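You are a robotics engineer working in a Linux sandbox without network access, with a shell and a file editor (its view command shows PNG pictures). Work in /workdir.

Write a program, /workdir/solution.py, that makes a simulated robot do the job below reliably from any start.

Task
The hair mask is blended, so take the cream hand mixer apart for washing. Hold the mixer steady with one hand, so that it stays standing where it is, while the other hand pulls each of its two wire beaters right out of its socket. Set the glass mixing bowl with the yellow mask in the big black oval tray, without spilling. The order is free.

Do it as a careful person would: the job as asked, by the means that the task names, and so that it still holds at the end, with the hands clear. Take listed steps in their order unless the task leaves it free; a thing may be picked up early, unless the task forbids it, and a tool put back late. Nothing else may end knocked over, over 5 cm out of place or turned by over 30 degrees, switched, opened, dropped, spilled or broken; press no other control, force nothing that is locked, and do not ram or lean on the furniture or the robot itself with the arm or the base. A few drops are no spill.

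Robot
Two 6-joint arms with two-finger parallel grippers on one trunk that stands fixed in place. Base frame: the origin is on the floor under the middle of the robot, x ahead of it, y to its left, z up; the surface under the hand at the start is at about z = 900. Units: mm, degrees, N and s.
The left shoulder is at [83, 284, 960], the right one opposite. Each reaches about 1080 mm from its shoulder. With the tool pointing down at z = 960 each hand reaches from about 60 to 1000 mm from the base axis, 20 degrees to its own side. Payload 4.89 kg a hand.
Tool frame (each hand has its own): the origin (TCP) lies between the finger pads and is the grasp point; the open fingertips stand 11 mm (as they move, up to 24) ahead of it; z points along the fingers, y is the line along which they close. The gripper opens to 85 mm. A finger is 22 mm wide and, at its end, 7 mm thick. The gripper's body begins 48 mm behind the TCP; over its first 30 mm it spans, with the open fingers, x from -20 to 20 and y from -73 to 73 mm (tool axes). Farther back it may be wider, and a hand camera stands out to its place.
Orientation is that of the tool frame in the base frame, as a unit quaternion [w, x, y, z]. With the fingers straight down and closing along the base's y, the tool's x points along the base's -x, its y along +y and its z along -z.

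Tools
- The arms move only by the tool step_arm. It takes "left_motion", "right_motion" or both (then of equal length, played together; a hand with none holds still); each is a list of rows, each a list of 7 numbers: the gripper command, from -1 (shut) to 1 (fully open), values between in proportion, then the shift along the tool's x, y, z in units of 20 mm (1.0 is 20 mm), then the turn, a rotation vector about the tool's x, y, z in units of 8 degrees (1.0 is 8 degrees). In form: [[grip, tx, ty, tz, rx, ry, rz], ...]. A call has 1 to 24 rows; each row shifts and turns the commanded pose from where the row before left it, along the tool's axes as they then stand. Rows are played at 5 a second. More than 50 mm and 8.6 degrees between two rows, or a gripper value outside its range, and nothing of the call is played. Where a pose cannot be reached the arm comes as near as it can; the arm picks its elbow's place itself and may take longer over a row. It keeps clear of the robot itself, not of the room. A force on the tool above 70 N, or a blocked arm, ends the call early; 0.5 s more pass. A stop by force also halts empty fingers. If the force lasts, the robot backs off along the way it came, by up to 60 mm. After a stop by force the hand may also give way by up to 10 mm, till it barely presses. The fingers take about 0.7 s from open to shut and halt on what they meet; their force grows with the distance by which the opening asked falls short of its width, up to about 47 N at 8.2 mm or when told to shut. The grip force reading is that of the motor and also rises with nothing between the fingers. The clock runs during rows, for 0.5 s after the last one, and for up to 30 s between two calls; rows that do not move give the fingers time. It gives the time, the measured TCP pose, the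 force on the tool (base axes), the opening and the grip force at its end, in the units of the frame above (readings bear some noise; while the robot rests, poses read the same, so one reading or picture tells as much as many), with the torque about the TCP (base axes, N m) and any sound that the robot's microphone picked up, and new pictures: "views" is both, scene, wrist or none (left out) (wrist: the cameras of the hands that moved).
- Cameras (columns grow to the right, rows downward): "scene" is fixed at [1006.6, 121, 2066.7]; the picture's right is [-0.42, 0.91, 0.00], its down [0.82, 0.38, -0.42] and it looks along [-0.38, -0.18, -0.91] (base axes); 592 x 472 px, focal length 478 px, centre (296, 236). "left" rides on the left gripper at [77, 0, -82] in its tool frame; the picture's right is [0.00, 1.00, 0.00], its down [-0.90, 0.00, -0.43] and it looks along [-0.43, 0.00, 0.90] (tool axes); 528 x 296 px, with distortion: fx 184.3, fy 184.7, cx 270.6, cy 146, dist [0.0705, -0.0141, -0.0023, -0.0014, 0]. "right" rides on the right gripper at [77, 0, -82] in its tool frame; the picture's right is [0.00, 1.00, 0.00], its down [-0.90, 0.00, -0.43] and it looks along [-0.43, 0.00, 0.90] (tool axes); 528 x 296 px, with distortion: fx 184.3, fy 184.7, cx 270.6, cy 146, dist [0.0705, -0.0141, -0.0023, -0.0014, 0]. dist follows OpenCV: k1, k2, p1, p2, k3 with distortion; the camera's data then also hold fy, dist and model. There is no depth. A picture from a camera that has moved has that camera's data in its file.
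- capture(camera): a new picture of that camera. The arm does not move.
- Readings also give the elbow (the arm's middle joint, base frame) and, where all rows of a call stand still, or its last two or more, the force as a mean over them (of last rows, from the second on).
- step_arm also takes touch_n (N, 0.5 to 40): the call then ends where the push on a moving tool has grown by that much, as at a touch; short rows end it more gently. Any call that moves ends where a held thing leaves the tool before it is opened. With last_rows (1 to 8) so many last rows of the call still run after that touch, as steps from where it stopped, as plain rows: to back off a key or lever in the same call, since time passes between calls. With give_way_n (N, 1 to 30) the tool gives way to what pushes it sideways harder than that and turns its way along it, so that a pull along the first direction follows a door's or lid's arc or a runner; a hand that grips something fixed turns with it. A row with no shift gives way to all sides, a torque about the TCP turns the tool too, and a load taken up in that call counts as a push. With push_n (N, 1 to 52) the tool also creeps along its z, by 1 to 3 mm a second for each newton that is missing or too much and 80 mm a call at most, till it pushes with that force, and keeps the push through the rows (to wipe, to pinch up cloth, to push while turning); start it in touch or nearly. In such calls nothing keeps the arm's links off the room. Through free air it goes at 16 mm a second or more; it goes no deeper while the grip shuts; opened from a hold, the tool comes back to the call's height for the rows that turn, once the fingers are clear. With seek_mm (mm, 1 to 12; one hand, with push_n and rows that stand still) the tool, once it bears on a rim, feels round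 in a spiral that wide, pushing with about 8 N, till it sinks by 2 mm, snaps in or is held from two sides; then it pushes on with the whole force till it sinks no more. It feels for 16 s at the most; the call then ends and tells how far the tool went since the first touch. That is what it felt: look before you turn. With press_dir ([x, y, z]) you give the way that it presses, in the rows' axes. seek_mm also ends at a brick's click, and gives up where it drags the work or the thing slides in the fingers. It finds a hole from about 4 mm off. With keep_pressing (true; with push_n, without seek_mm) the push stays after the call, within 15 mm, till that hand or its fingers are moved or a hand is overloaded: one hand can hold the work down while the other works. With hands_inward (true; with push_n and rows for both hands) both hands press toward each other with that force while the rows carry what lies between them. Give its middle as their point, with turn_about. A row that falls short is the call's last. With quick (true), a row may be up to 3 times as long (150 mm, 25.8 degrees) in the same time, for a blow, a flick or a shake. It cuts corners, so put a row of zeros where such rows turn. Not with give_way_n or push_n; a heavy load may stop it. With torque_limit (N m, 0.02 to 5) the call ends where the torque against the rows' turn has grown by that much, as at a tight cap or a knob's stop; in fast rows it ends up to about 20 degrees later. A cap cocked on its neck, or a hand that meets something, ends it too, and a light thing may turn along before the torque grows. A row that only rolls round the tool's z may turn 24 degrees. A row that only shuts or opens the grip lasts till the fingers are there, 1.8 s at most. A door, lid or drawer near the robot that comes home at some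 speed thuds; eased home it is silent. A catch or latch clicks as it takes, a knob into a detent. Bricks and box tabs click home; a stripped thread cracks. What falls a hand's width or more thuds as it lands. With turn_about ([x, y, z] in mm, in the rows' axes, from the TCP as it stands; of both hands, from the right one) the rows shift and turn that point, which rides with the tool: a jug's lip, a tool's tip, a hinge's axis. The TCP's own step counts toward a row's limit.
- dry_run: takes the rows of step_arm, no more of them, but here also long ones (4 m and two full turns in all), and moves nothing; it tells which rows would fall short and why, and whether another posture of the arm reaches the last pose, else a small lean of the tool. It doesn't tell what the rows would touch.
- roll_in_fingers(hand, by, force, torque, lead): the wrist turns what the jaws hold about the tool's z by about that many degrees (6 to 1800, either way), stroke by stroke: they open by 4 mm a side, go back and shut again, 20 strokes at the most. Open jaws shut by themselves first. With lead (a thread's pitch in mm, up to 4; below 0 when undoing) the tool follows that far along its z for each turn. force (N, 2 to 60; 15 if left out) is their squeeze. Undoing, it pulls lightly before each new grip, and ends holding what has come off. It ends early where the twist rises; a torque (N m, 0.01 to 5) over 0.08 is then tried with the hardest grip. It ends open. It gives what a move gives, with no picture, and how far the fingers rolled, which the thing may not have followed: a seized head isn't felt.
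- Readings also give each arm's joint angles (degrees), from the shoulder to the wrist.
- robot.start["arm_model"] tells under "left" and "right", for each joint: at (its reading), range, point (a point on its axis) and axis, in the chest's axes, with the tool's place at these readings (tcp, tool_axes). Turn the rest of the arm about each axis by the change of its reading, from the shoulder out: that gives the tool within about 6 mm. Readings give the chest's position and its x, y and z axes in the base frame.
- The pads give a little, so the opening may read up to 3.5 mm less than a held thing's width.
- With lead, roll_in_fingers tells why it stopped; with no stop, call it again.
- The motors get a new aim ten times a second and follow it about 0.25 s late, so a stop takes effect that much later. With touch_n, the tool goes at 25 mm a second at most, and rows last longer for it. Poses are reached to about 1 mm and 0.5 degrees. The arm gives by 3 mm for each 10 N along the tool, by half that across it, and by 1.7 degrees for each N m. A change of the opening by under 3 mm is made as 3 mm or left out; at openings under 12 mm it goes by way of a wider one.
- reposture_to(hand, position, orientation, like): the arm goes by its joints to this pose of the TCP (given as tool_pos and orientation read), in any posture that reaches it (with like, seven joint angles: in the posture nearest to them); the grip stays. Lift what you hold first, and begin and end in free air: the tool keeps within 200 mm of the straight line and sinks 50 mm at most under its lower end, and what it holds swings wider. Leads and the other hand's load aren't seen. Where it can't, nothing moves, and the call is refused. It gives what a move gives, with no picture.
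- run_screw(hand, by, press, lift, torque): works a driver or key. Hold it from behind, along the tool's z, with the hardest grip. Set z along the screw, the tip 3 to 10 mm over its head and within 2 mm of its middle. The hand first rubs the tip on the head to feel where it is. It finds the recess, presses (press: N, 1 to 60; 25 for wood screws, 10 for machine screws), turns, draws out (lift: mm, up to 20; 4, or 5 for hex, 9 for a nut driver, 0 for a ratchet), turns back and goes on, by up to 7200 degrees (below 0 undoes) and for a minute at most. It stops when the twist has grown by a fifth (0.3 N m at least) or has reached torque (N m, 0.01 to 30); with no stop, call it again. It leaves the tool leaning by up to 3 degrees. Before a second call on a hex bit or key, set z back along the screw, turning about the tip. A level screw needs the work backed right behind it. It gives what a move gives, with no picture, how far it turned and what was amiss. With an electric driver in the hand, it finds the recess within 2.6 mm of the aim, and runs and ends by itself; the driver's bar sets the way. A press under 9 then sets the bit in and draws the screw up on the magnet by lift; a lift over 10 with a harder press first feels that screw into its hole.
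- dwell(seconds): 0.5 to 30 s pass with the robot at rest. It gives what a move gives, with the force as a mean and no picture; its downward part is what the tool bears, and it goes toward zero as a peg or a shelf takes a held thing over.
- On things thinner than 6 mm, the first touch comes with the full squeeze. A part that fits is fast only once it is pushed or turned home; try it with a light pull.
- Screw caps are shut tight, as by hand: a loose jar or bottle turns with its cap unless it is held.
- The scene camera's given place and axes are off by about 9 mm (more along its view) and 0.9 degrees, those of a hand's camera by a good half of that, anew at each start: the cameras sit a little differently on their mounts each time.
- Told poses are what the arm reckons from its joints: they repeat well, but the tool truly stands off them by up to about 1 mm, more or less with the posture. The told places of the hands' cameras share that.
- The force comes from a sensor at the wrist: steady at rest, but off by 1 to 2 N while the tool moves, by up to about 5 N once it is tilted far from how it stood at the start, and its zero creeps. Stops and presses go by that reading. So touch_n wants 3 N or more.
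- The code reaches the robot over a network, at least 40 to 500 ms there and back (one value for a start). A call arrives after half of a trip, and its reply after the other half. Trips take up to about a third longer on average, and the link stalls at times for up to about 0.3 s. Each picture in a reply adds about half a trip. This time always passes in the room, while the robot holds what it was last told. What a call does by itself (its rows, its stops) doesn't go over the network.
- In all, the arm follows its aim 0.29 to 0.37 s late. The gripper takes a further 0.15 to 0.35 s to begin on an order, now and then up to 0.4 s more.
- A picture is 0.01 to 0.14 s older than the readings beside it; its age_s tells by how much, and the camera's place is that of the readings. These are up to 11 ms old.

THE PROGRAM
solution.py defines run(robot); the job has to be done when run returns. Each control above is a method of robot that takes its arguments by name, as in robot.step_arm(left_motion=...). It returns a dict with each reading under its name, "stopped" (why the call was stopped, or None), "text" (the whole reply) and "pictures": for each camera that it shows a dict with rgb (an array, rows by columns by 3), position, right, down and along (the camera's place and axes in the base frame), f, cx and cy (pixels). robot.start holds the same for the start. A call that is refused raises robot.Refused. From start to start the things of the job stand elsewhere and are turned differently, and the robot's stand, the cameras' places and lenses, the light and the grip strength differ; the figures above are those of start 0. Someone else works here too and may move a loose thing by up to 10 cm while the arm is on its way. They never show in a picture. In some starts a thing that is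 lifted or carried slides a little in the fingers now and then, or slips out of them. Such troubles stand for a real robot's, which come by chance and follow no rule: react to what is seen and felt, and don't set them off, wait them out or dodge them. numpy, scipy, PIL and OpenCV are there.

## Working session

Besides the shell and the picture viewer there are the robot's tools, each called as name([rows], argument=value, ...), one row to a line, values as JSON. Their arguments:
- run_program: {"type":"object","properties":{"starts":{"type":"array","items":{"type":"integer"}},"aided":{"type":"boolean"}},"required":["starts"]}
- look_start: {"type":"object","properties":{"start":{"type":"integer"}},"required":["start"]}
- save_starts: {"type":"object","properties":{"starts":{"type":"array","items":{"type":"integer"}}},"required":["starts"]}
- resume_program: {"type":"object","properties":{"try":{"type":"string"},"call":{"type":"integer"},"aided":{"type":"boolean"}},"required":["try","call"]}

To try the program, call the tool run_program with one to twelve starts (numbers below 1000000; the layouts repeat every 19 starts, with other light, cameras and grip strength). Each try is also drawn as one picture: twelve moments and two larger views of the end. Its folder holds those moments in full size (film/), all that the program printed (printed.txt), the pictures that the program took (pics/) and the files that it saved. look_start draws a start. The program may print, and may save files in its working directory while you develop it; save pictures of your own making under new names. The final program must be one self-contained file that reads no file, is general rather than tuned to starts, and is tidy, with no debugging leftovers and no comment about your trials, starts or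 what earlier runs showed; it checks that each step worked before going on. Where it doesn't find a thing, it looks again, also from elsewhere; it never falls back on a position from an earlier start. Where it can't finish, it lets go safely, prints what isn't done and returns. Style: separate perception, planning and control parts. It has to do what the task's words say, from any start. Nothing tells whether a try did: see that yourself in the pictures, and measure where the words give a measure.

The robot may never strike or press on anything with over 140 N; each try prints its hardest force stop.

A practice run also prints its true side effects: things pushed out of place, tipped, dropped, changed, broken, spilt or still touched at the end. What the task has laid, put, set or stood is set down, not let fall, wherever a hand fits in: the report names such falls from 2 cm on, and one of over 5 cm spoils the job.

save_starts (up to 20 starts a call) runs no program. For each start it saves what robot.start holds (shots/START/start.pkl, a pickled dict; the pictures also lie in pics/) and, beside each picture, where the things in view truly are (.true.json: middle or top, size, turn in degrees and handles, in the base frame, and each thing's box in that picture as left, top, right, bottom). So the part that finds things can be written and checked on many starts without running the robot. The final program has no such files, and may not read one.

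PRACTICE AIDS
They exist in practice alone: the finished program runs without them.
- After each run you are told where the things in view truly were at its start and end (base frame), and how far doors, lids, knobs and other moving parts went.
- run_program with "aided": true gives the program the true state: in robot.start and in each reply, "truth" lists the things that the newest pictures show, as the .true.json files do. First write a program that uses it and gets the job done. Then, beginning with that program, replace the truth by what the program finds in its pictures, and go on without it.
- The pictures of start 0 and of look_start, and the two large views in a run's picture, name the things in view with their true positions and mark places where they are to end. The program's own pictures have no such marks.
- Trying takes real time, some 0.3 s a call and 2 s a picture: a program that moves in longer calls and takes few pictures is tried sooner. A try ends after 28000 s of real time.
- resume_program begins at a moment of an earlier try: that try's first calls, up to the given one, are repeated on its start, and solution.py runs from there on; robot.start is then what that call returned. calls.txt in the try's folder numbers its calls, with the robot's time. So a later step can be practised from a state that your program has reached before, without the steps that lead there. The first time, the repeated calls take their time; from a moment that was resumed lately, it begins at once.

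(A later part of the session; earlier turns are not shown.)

View /workdir/tmp/m0.png

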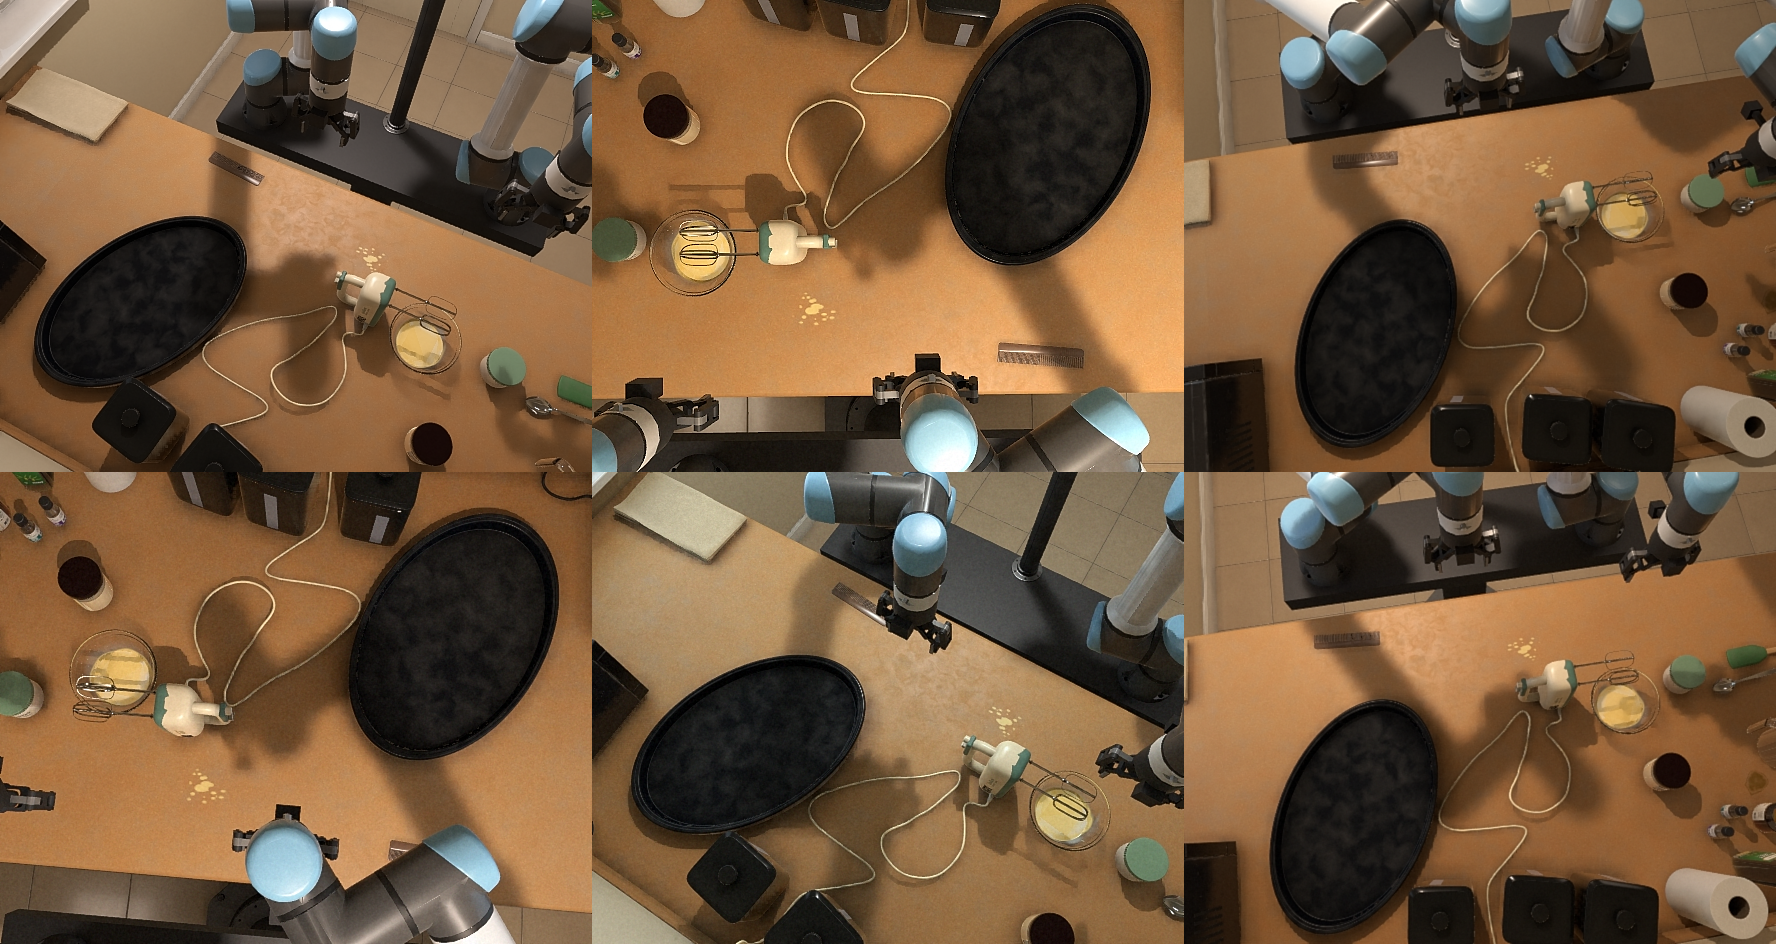

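View /workdir/tmp/m6.png

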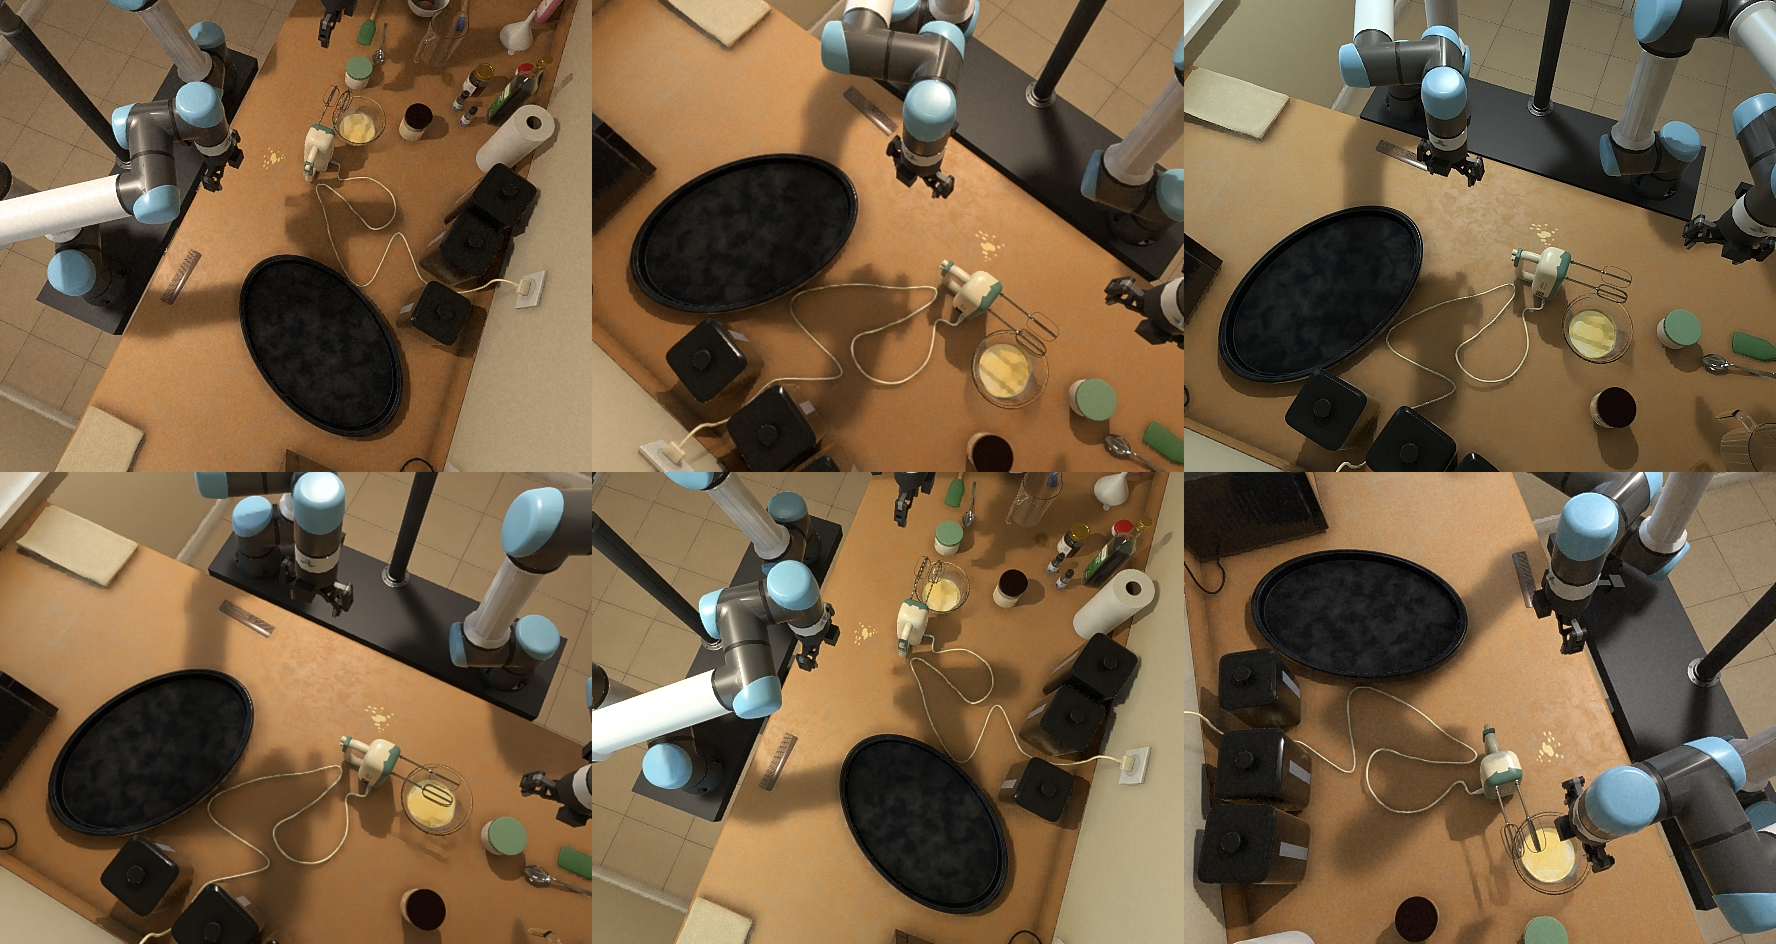

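```bash
cd /workdir; mkdir -p dev; cat > dev/kin.py <<'EOF'
import numpy as np, pickle
from scipy.spatial.transform import Rotation as Rot
from scipy.optimize import least_squares
M=pickle.load(open('/workdir/shots/0/start.pkl','rb'))['arm_model']
def fk(hand,q,pts=False):
    m=M[hand]; R=np.eye(3); t=np.zeros(3); P=[]
    for i in range(7):
        a=np.array(m['axis'][i]); p=np.array(m['point'][i])
        P.append(R@p+t+[0,0,960])
        if not a.any(): continue
        Ri=Rot.from_rotvec(a/np.linalg.norm(a)*np.radians(q[i]-m['at'][i])).as_matrix()
        t=R@(p-Ri@p)+t; R=R@Ri
    p=R@np.array(m['tcp'])+t+[0,0,960]
    Rt=R@np.array(m['tool_axes']).T
    return (p,Rt,np.array(P)) if pts else (p,Rt)
def ik(hand,p,R,q0=None):
    m=M[hand]; q0=np.array(m['at'] if q0 is None else q0,float)
    idx=[0,1,3,4,5,6]; lo=np.array(m['range'])[idx,0]; hi=np.array(m['range'])[idx,1]
    def f(x):
        q=np.zeros(7); q[idx]=x
        pp,RR=fk(hand,q)
        return np.r_[pp-p,300*Rot.from_matrix(RR@R.T).as_rotvec()]
    s=least_squares(f,np.clip(q0[idx],lo+.01,hi-.01),bounds=(lo,hi))
    q=np.zeros(7); q[idx]=s.x
    return q,np.linalg.norm(s.fun)
def frame(z,x):
    z=np.array(z,float); z/=np.linalg.norm(z); x=np.array(x,float); x=x-z*(x@z); x/=np.linalg.norm(x)
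    return np.column_stack([x,np.cross(z,x),z])
EOF
cd dev; python3 -c "
from kin import *
np.set_printoptions(precision=1,suppress=True,linewidth=150)
def show(h,p,z,x):
    q,e=ik(h,np.array(p,float),frame(z,x)); print(h,p,z,x,q,round(e,1)); print(fk(h,q,True)[2][3:].tolist().__repr__() if 0 else fk(h,q,True)[2][3:].round().tolist())
for x in [(0,1,0),(0,-1,0)]:
    show('left',(617,290,1065),(0,0,-1),x)
    show('right',(595,135,1055),(0,0,-1),x)
    show('right',(595,135,1055),(0,.5,-.87),x)
    show('right',(595,135,1055),(0,.7,-.7),x)
for t in (0,10,20,30):
  for a in (180,200,220):
    u=np.array([np.cos(np.radians(a)),np.sin(np.radians(a)),0]); s,c=np.sin(np.radians(t)),np.cos(np.radians(t))
    p=np.array([671,370,975])+80*u
    q,e=ik('right',p,frame(-s*u+[0,0,-c],np.cross(u,[0,0,1]))); print(t,a,q,round(e,1))
"

```

```text
left (617, 290, 1065) (0, 0, -1) (0, 1, 0) [ -0.4   9.6   0.   91.  100.6  90.  -90.4] 0.0
[[131.0, 413.0, 1379.0], [516.0, 416.0, 1307.0], [517.0, 289.0, 1307.0], [617.0, 290.0, 1207.0]]
right (595, 135, 1055) (0, 0, -1) (0, 1, 0) [ 36.   39.    0.   50.1  89.   90.  126. ] 0.0
[[272.0, -257.0, 1291.0], [589.0, -27.0, 1297.0], [514.0, 76.0, 1297.0], [595.0, 135.0, 1197.0]]
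right (595, 135, 1055) (0, 0.5, -0.87) (0, 1, 0) [ 27.9  28.    0.   76.2 119.3  63.9 121.4] 0.0
[[233.0, -321.0, 1335.0], [569.0, -143.0, 1239.0], [510.0, -31.0, 1239.0], [595.0, 64.0, 1178.0]]
right (595, 135, 1055) (0, 0.7, -0.7) (0, 1, 0) [ 23.9  26.6   0.   86.1 134.8  49.7 122.1] 0.0
[[231.0, -336.0, 1340.0], [562.0, -190.0, 1189.0], [510.0, -74.0, 1189.0], [595.0, 35.0, 1156.0]]
left (617, 290, 1065) (0, 0, -1) (0, -1, 0) [ -0.4   9.6   0.   91.  100.6  90.   89.6] 0.0
[[131.0, 413.0, 1379.0], [516.0, 416.0, 1307.0], [517.0, 289.0, 1307.0], [617.0, 290.0, 1207.0]]
right (595, 135, 1055) (0, 0, -1) (0, -1, 0) [ 36.   38.9   0.   50.1  89.   90.  -54. ] 0.0
[[272.0, -257.0, 1291.0], [589.0, -27.0, 1297.0], [514.0, 76.0, 1297.0], [595.0, 135.0, 1197.0]]
right (595, 135, 1055) (0, 0.5, -0.87) (0, -1, 0) [ 27.9  28.    0.   76.2 119.3  63.9 -58.6] 0.0
[[233.0, -321.0, 1335.0], [569.0, -143.0, 1239.0], [510.0, -31.0, 1239.0], [595.0, 64.0, 1178.0]]
right (595, 135, 1055) (0, 0.7, -0.7) (0, -1, 0) [ 23.9  26.6   0.   86.1 134.8  49.7 -57.9] 0.0
[[231.0, -336.0, 1340.0], [562.0, -190.0, 1189.0], [510.0, -74.0, 1189.0], [595.0, 34.0, 1155.0]]
0 180 [ 47.5  72.3   0.    2.   80.2  89.2 137.5] 47.9
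0 200 [ 46.3  71.8   0.    2.   78.   89.4 116.3] 33.5
0 220 [44.7 71.5  0.   2.  76.7 89.6 94.7] 25.3
10 180 [ 49.6  72.8   0.    2.   84.9  97.2 138.8] 28.8
10 200 [ 47.8  72.3   0.    2.   83.8  94.6 117.4] 5.5
10 220 [45.2 64.1  0.  18.5 92.5 90.9 95.1] 0.0
20 180 [ 51.8  73.8   0.    2.   89.7 105.4 139.7] 10.5
20 200 [ 49.1  59.9   0.   30.2 107.8  99.6 117.7] 0.0
20 220 [ 45.5  54.4   0.   41.3 115.6  91.9  95.1] 0.0
30 180 [ 53.9  68.3   0.   16.6 103.6 113.8 139.9] 0.0
30 200 [ 50.4  55.1   0.   44.2 125.7 104.7 117. ] 0.0
30 220 [ 45.7  50.1   0.   54.4 134.3  92.9  95. ] 0.0
```

```bash
cd /workdir; cat > dev/base.py <<'EOF'
import numpy as np, pickle
from scipy.spatial.transform import Rotation as Rot
np.set_printoptions(precision=1,suppress=True,linewidth=160)
def frame(z,x):
    z=np.array(z,float); z/=np.linalg.norm(z); x=np.array(x,float); x=x-z*(x@z); x/=np.linalg.norm(x)
    return np.column_stack([x,np.cross(z,x),z])
def qmat(q): return Rot.from_quat([q[1],q[2],q[3],q[0]]).as_matrix()
class R_:
    def __init__(s,robot):
        s.r=robot; s.last=robot.start; s.g={'left':1.,'right':1.}; s.log=[]
        s.g={h:(1. if s.last[h+'_width']>80 else -1.) for h in s.g}
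    def pose(s,h): return np.array(s.last[h+'_tool_pos'],float),qmat(s.last[h+'_orientation'])
    def rows(s,h,p,R,step=45,deg=8,n=None):
        p0,R0=s.pose(h); R=R0 if R is None else R
        rv=Rot.from_matrix(R0.T@R).as_rotvec(); d=np.array(p,float)-p0
        n=n or max(1,int(np.ceil(max(np.linalg.norm(d)/step,np.degrees(np.linalg.norm(rv))/deg))))
        out=[]
        for i in range(n):
            Ri=R0@Rot.from_rotvec(rv*i/n).as_matrix()
            out.append([s.g[h],*(Ri.T@d/n/20).tolist(),*(np.degrees(rv)/n/8).tolist()])
        return out
    def step(s,tag='',**kw):
        s.last=s.r.step_arm(**kw); L=s.last
        for h in ('left','right'):
            if h+'_motion' in kw or kw.get('both'):
                print(tag,h,'t',L['clock'],'p',L[h+'_tool_pos'],'F',L[h+'_ft_force'],'M',L[h+'_moment'],'w',L[h+'_width'],'gf',L[h+'_gripper_force'],'stop',L['stopped'])
        s.log.append((tag,L)); return L
    def go(s,h,p,R=None,tag='',step=45,deg=8,views=None,**kw):
        rows=s.rows(h,p,R,step,deg)
        while rows:
            k=dict(kw)
            if len(rows)<=24 and views: k['views']=views
            s.step(tag,**{h+'_motion':rows[:24]},**k); rows=rows[24:]
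            if s.last['stopped']: break
        return s.last
    def grip(s,h,w,tag='',n=1,**kw):
        s.g[h]=float(np.clip(w/42.5-1,-1,1))
        return s.step(tag,**{h+'_motion':[[s.g[h],0,0,0,0,0,0]]*n},**kw)
    def save(s,name='log.pkl'): pickle.dump(s.log,open(name,'wb'))
def view(target,az,tilt,dist,up=12):
    """tool pose whose camera looks at target; az = heading of tool -x, tilt = tool tilt toward heading"""
    h=np.array([np.cos(np.radians(az)),np.sin(np.radians(az)),0]); t=np.radians(tilt)
    R=frame(np.sin(t)*h+[0,0,-np.cos(t)],-np.cos(t)*h+[0,0,-np.sin(t)])
    a=np.radians(25.5-up); ray=R@np.array([-np.sin(a),0,np.cos(a)])
    cam=np.array(target,float)-dist*ray
    return cam-R@np.array([77,0,-82.]),R
EOF
cat dev/base.py > solution.py; cat >> solution.py <<'EOF'
def run(robot):
    r=R_(robot); T={t['name']:t for t in robot.start['truth']}
    m=np.array(T['hand mixer']['centre'])+[-8.5,0,0]; b=np.array(T['glass mixing bowl']['centre'])
    r.log.append(('start',robot.start))
    r.go('right',[376,-250,1231])
    r.go('left',*view(m+[0,80,60],0,0,260),tag='top0',views='wrist')
    r.go('left',*view(m+[0,0,60],0,0,170),tag='top1',views='wrist')
    r.go('left',*view(m+[0,140,60],0,0,170),tag='top2',views='wrist')
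    r.go('left',*view(m+[0,100,60],-90,0,200),tag='top3',views='wrist')
    r.go('left',*view(m+[0,100,60],90,0,200),tag='top4',views='both')
    r.go('left',*view(m+[0,80,60],0,0,300),tag='up')
    r.go('left',*view(m+[0,30,20],0,35,230),tag='side0',views='wrist')
    r.go('left',*view(m+[0,170,0],0,35,230),tag='side1',views='wrist')
    r.go('left',[440,400,1280],frame([0,0,-1],[-1,0,0]),tag='back')
    r.go('right',*view(m+[0,-40,30],90,0,300),tag='r0',views='wrist')
    r.go('right',*view(m+[0,-40,20],90,35,190),tag='r1',views='wrist')
    r.go('right',*view(m+[0,-40,20],45,40,210),tag='r2',views='wrist')
    r.go('right',*view(m+[0,-40,30],45,0,350),tag='r3',views='wrist')
    t=np.array(T['black tray']['top'])
    r.go('right',*view(t,0,0,430),tag='tray',views='both')
    r.save()
EOF
```

```text
(no output)
```

run_program(starts=[0], aided=true)

```text
start 0: the program ran to its end; ended at 37 s after 15 calls; force stops 0; side effects: none; picture: runs/002_start0/film.png
truly, at the start (base frame, mm): hand mixer middle [604.0, 117.0, 988.0], turned -88.0 degrees; glass mixing bowl middle [625.0, 292.0, 937.0], turned 98.0 degrees; black tray top [808.0, -374.0, 904.0], turned -28.0 degrees; left beater middle [574.0, 242.0, 1051.0], turned 90.0 degrees; right beater middle [617.0, 242.0, 1051.0], turned 90.0 degrees; mixer eject button middle [595.0, 53.0, 1044.0], slid to -0.0 (shut 0.0, open 7.0); green lid of the storage pot middle [605.0, 485.0, 962.0], turned -84.0 degrees; white storage pot middle [605.0, 485.0, 933.0], turned -84.0 degrees; comb middle [360.0, -360.0, 902.0], turned -95.0 degrees
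truly, at the end (base frame, mm): hand mixer middle [604.0, 117.0, 988.0], turned -88.0 degrees; left mixer spindle middle [574.0, 167.0, 1051.0], turned to -0.0 degrees (shut 0.0, open 360.0); right mixer spindle middle [617.0, 167.0, 1051.0], turned to 0.0 degrees (shut 0.0, open 360.0); glass mixing bowl middle [625.0, 292.0, 937.0], turned 98.0 degrees; black tray top [808.0, -374.0, 904.0], turned -28.0 degrees; left beater middle [574.0, 242.0, 1051.0], turned 90.0 degrees; black oval tray middle [808.0, -374.0, 920.0], turned -28.0 degrees; right beater middle [617.0, 242.0, 1051.0], turned 90.0 degrees; green lid of the storage pot middle [605.0, 485.0, 962.0], turned -84.0 degrees; lid of the small black canister middle [1058.0, -196.0, 1076.0], turned -98.0 degrees; white storage pot middle [605.0, 485.0, 933.0], turned -84.0 degrees; small black canister middle [1058.0, -196.0, 980.0], turned -98.0 degrees; mixer eject button middle [595.0, 53.0, 1044.0], slid to -0.0 (shut 0.0, open 7.0)
truly, parts that move: mixer eject button slides from 0 (shut) to 7 (open) mm: -0 at the start, -0 to -0 on the way, -0 at the end; left mixer spindle turns from 0 (shut) to 360 (open) degrees: -0 at the start, -0 to -0 on the way, -0 at the end; right mixer spindle turns from 0 (shut) to 360 (open) degrees: 0 at the start, 0 to 0 on the way, 0 at the end; mixer speed slider slides from 0 (shut) to 24 (open) mm: -0 at the start, -0 to -0 on the way, -0 at the end
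 right t 1.6 p [376.3, -250.4, 1230.3] F [0.2, 0.2, -0.1] M [-0.04, 0.05, -0.01] w 85.1 gf 0.1 stop None
top0 left t 3.6 p [611.4, 196.4, 1219.0] F [0.5, -0.1, -1.2] M [0.02, 0.06, -0.01] w 85.1 gf 0.0 stop None
top1 left t 5.1 p [633.7, 117.4, 1130.6] F [0.6, 0.1, -0.6] M [-0.01, 0.08, 0.0] w 85.1 gf 0.1 stop None
top2 left t 6.8 p [632.2, 257.5, 1131.5] F [0.0, 0.1, -0.7] M [0.0, 0.0, -0.01] w 85.1 gf 0.1 stop None
top3 left t 10.1 p [595.4, 186.5, 1160.9] F [0.0, -0.2, -1.1] M [0.03, 0.01, -0.01] w 85.1 gf 0.1 stop None
top4 left t 15.5 p [595.7, 246.8, 1160.6] F [0.6, -0.2, -1.2] M [0.04, 0.08, -0.01] w 85.1 gf 0.0 stop None
up left t 18.9 p [602.5, 196.8, 1257.5] F [0.4, 0.0, -1.1] M [0.01, 0.06, -0.01] w 85.1 gf 0.0 stop None
side0 left t 20.7 p [532.8, 147.5, 1138.0] F [-2.8, 0.0, -0.8] M [-0.01, -0.38, 0.0] w 85.1 gf 0.0 stop None
side1 left t 22.4 p [533.8, 286.7, 1117.2] F [-2.3, -0.3, -1.0] M [0.04, -0.34, 0.03] w 85.1 gf 0.2 stop None
back left t 24.4 p [439.5, 399.8, 1280.0] F [0.6, 0.1, -0.7] M [-0.01, 0.08, 0.0] w 85.1 gf 0.1 stop None
r0 right t 27.7 p [594.9, 84.7, 1228.1] F [-0.5, 0.4, 0.1] M [-0.07, -0.06, 0.0] w 85.1 gf 0.0 stop None
r1 right t 29.6 p [596.3, 43.6, 1111.7] F [-0.5, 0.6, 0.7] M [-0.11, -0.05, -0.05] w 85.1 gf 0.1 stop None
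r2 right t 31.7 p [555.0, 36.7, 1119.9] F [-2.3, -0.2, -0.3] M [0.08, -0.21, -0.15] w 85.1 gf 0.1 stop None
r3 right t 33.9 p [590.7, 72.9, 1270.5] F [0.3, 0.6, -0.6] M [-0.07, 0.05, 0.0] w 85.1 gf 0.1 stop None
tray right t 37.0 p [782.7, -375.2, 1237.1] F [-0.3, 0.8, -0.9] M [-0.12, -0.01, 0.01] w 85.1 gf 0.0 stop None
```

```bash
cd /workdir; ls runs/002_start0 runs/002_start0/pics | head -60; cat runs/002_start0/calls.txt | head -5; cat > dev/mont.py <<'EOF'
import sys,cv2,numpy as np
out=sys.argv[1]; sc=float(sys.argv[2]); cols=int(sys.argv[3]); fs=sys.argv[4:]
ims=[]
for f in fs:
    crop=None
    if ':' in f: f,c=f.split(':'); crop=list(map(int,c.split(',')))
    i=cv2.imread(f)
    if crop: i=i[crop[1]:crop[3],crop[0]:crop[2]]
    i=cv2.resize(i,None,fx=sc,fy=sc,interpolation=cv2.INTER_CUBIC)
    cv2.putText(i,'/'.join(f.split('/')[-3::2])[-32:],(3,12),0,.42,(255,255,0),1); ims.append(i)
H=max(i.shape[0] for i in ims); W=max(i.shape[1] for i in ims)
ims=[np.pad(i,((0,H-i.shape[0]),(0,W-i.shape[1]),(0,0))) for i in ims]
while len(ims)%cols: ims.append(np.zeros((H,W,3),np.uint8))
cv2.imwrite(out,np.vstack([np.hstack(ims[k:k+cols]) for k in range(0,len(ims),cols)]))
EOF
```

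```text
runs/002_start0:
calls.txt
film
film.png
log.pkl
pics
printed.txt
solution.py

runs/002_start0/pics:
000_left.json
000_left.png
000_right.json
000_right.png
000_scene.json
000_scene.png
002_left.json
002_left.png
003_left.json
003_left.png
005_left.json
005_left.png
006_left.json
006_left.png
007_left.json
007_left.png
007_scene.json
007_scene.png
009_left.json
009_left.png
011_left.json
011_left.png
013_right.json
013_right.png
015_right.json
015_right.png
016_right.json
016_right.png
017_right.json
017_right.png
019_right.json
019_right.png
019_scene.json
019_scene.png
1 1.6 s step_arm
2 3.6 s step_arm
3 5.1 s step_arm
4 6.8 s step_arm
5 10.1 s step_arm
```

```bash
cd /workdir; P=runs/002_start0/pics; python3 dev/mont.py tmp/a.png 1.8 2 $P/002_left.png $P/003_left.png $P/005_left.png $P/006_left.png;  python3 dev/mont.py tmp/b.png 1.8 2 $P/009_left.png $P/011_left.png $P/015_right.png $P/016_right.png
```

```text
(no output)
```

View /workdir/tmp/a.png

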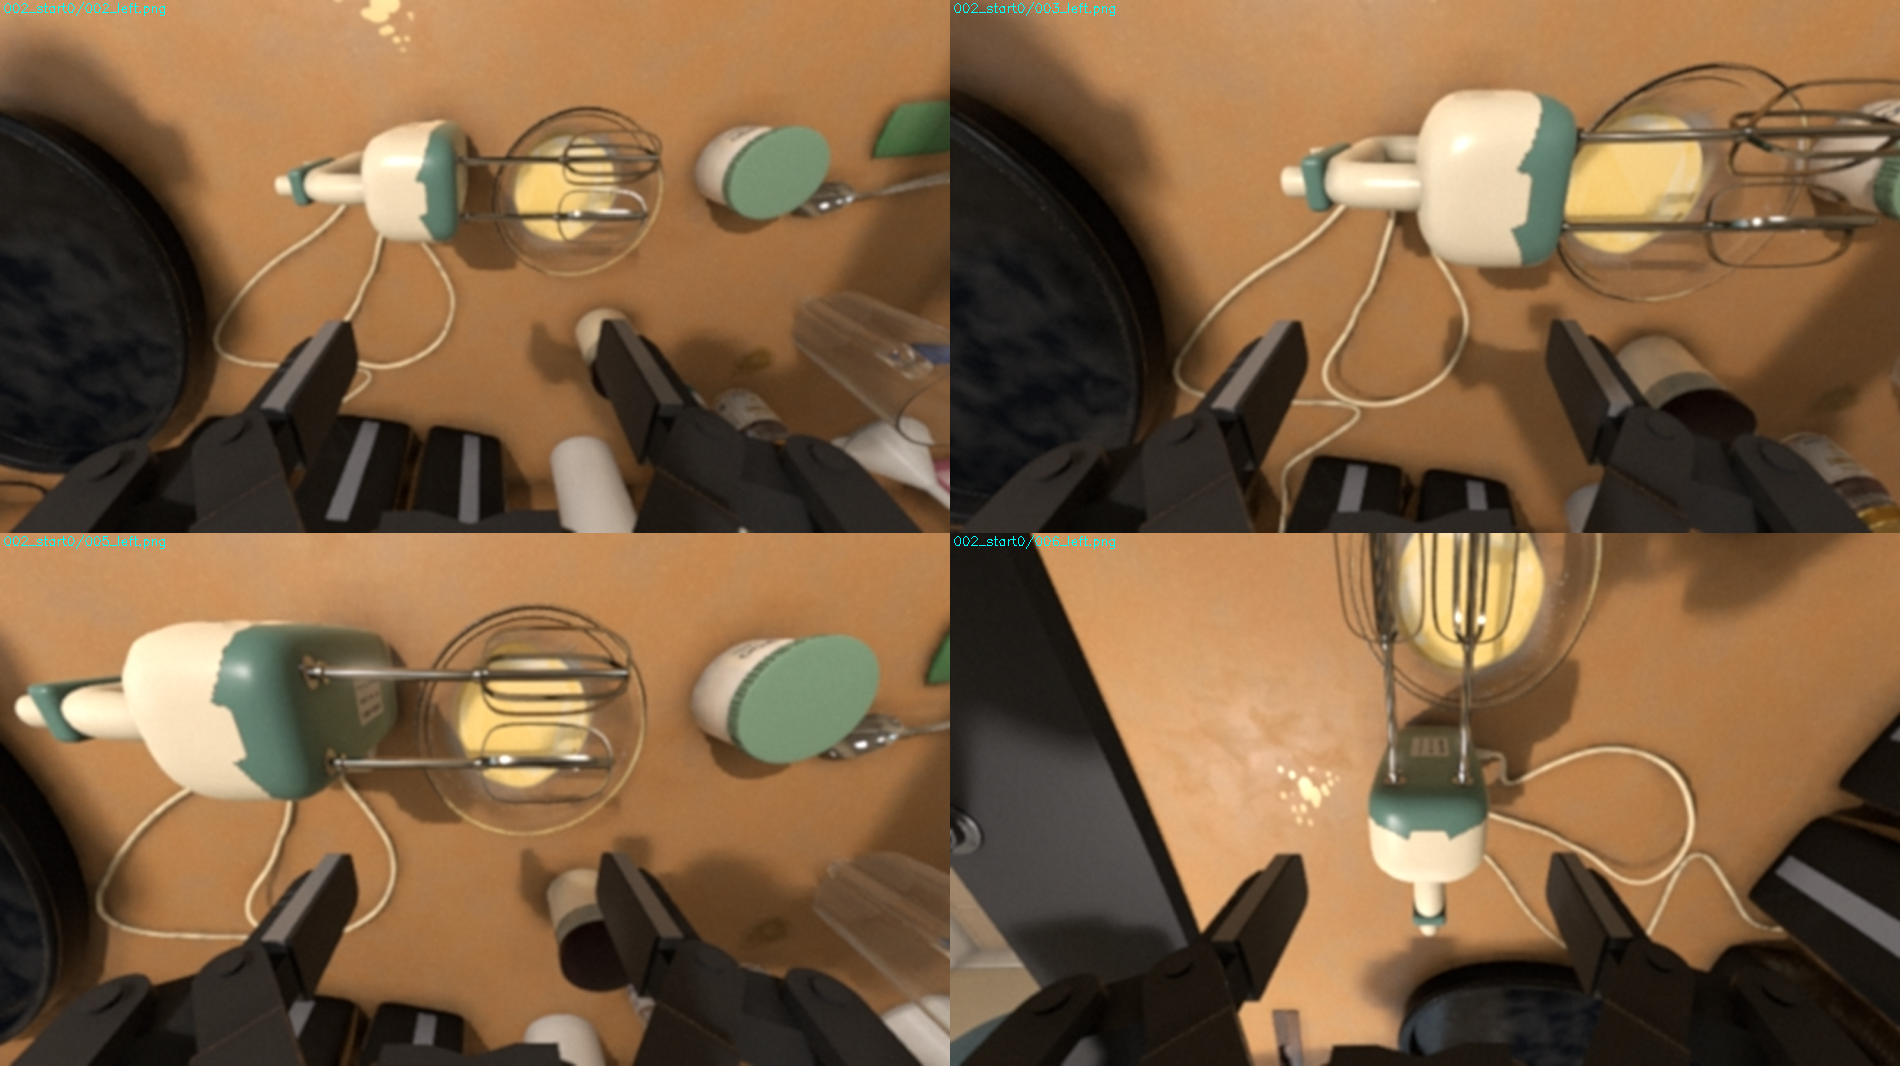

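View /workdir/tmp/b.png

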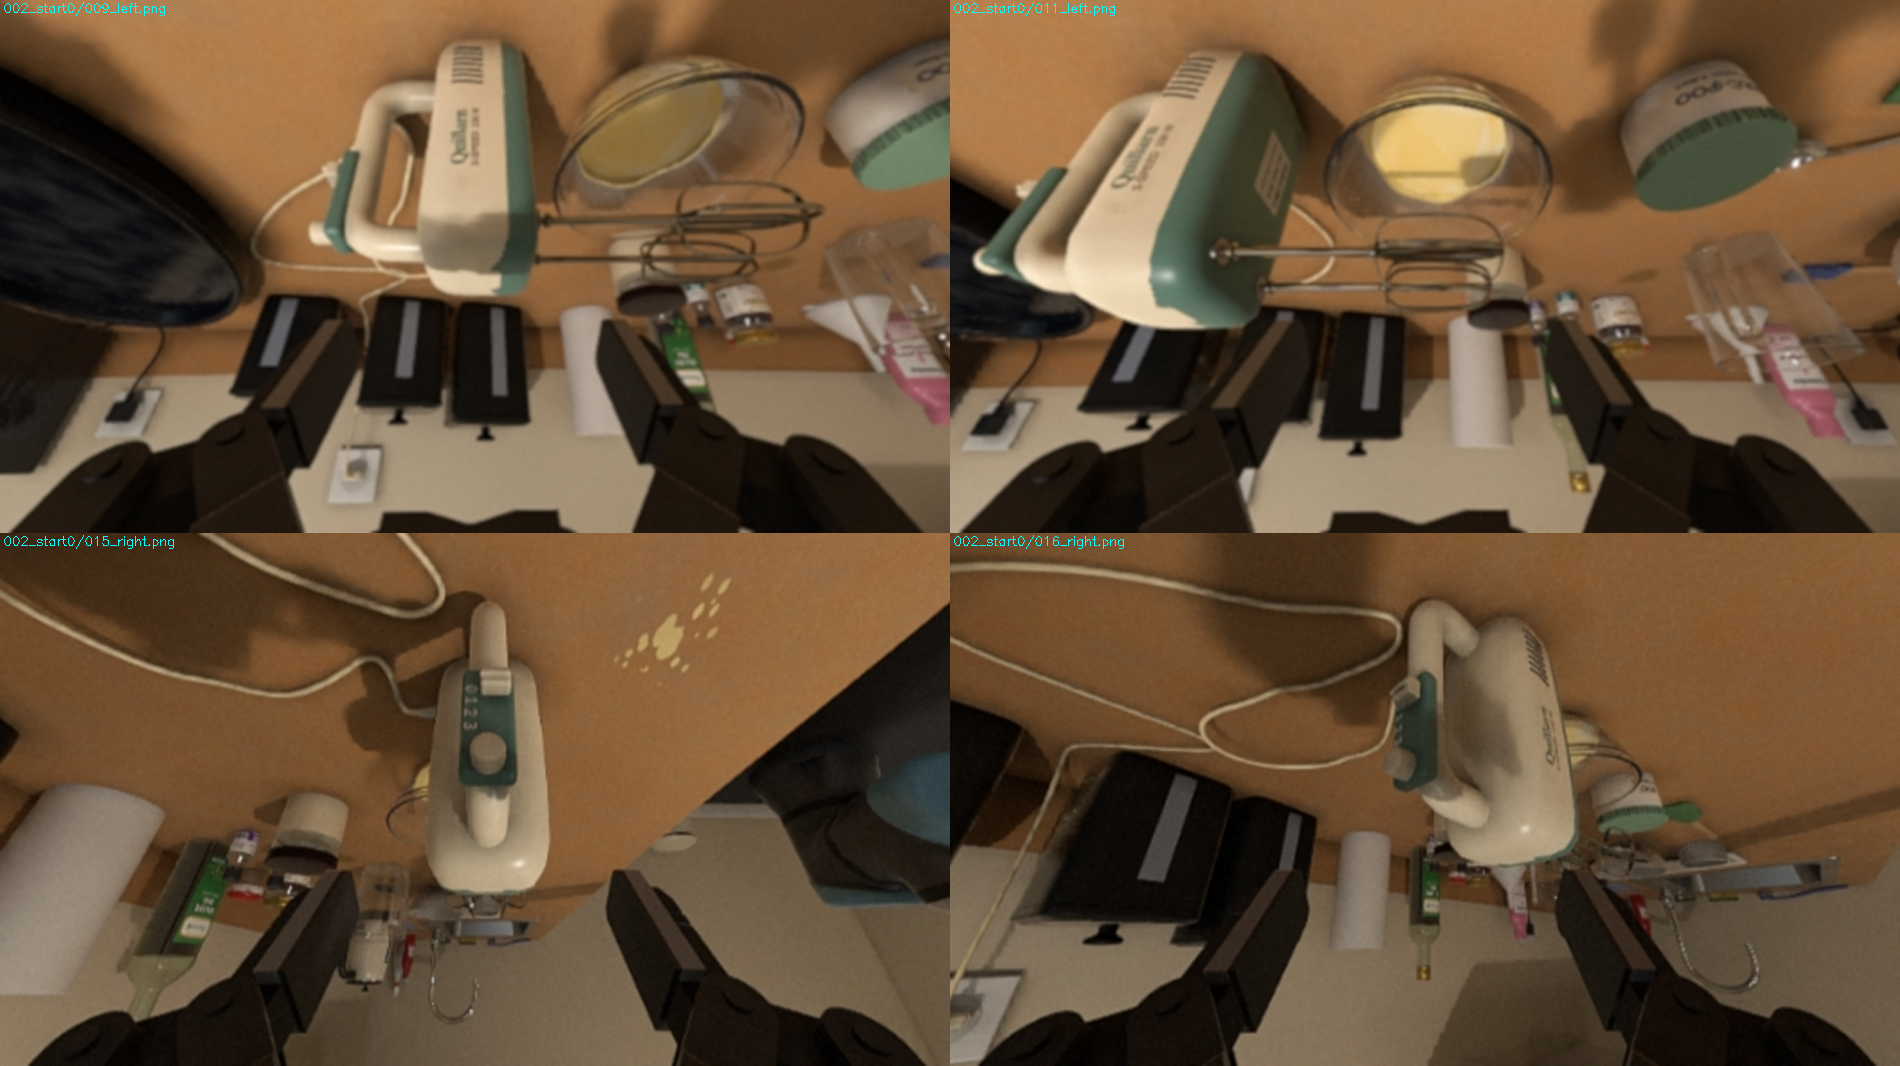

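```bash
cd /workdir; python3 dev/mont.py tmp/a.png 1.2 3 $(for s in 1 2 3 4 5 6; do echo shots/$s/pics/000_left.png shots/$s/pics/000_right.png; done); cat > dev/grid.py <<'EOF'
import sys,cv2,numpy as np
def grid(img,x0,y0,x1,y1,sc,st=10,gamma=1.):
    i=cv2.resize(img[y0:y1,x0:x1],None,fx=sc,fy=sc,interpolation=cv2.INTER_CUBIC)
    i=(255*(i/255.)**gamma).astype(np.uint8).copy()
    for x in range((x0+st-1)//st*st,x1,st):
        X=int((x-x0+.5)*sc)
        cv2.putText(i,str(x),(X-12,10),0,.35,(255,255,0),1)
        for y in range((y0+st-1)//st*st,y1,st):
            Y=int((y-y0+.5)*sc); cv2.circle(i,(X,Y),1,(255,255,0),-1)
    for y in range((y0+st-1)//st*st,y1,st):
        cv2.putText(i,str(y),(0,int((y-y0+.5)*sc)+4),0,.35,(255,255,0),1)
    return i
if __name__=='__main__':
    a=sys.argv; cv2.imwrite(a[1],grid(cv2.imread(a[2]),*map(int,a[3].split(',')),float(a[4]),gamma=float(a[5]) if len(a)>5 else 1))
EOF
python3 dev/grid.py tmp/b.png runs/002_start0/pics/009_left.png 0,160,528,296 3.6 0.6
```

```text
(no output)
```

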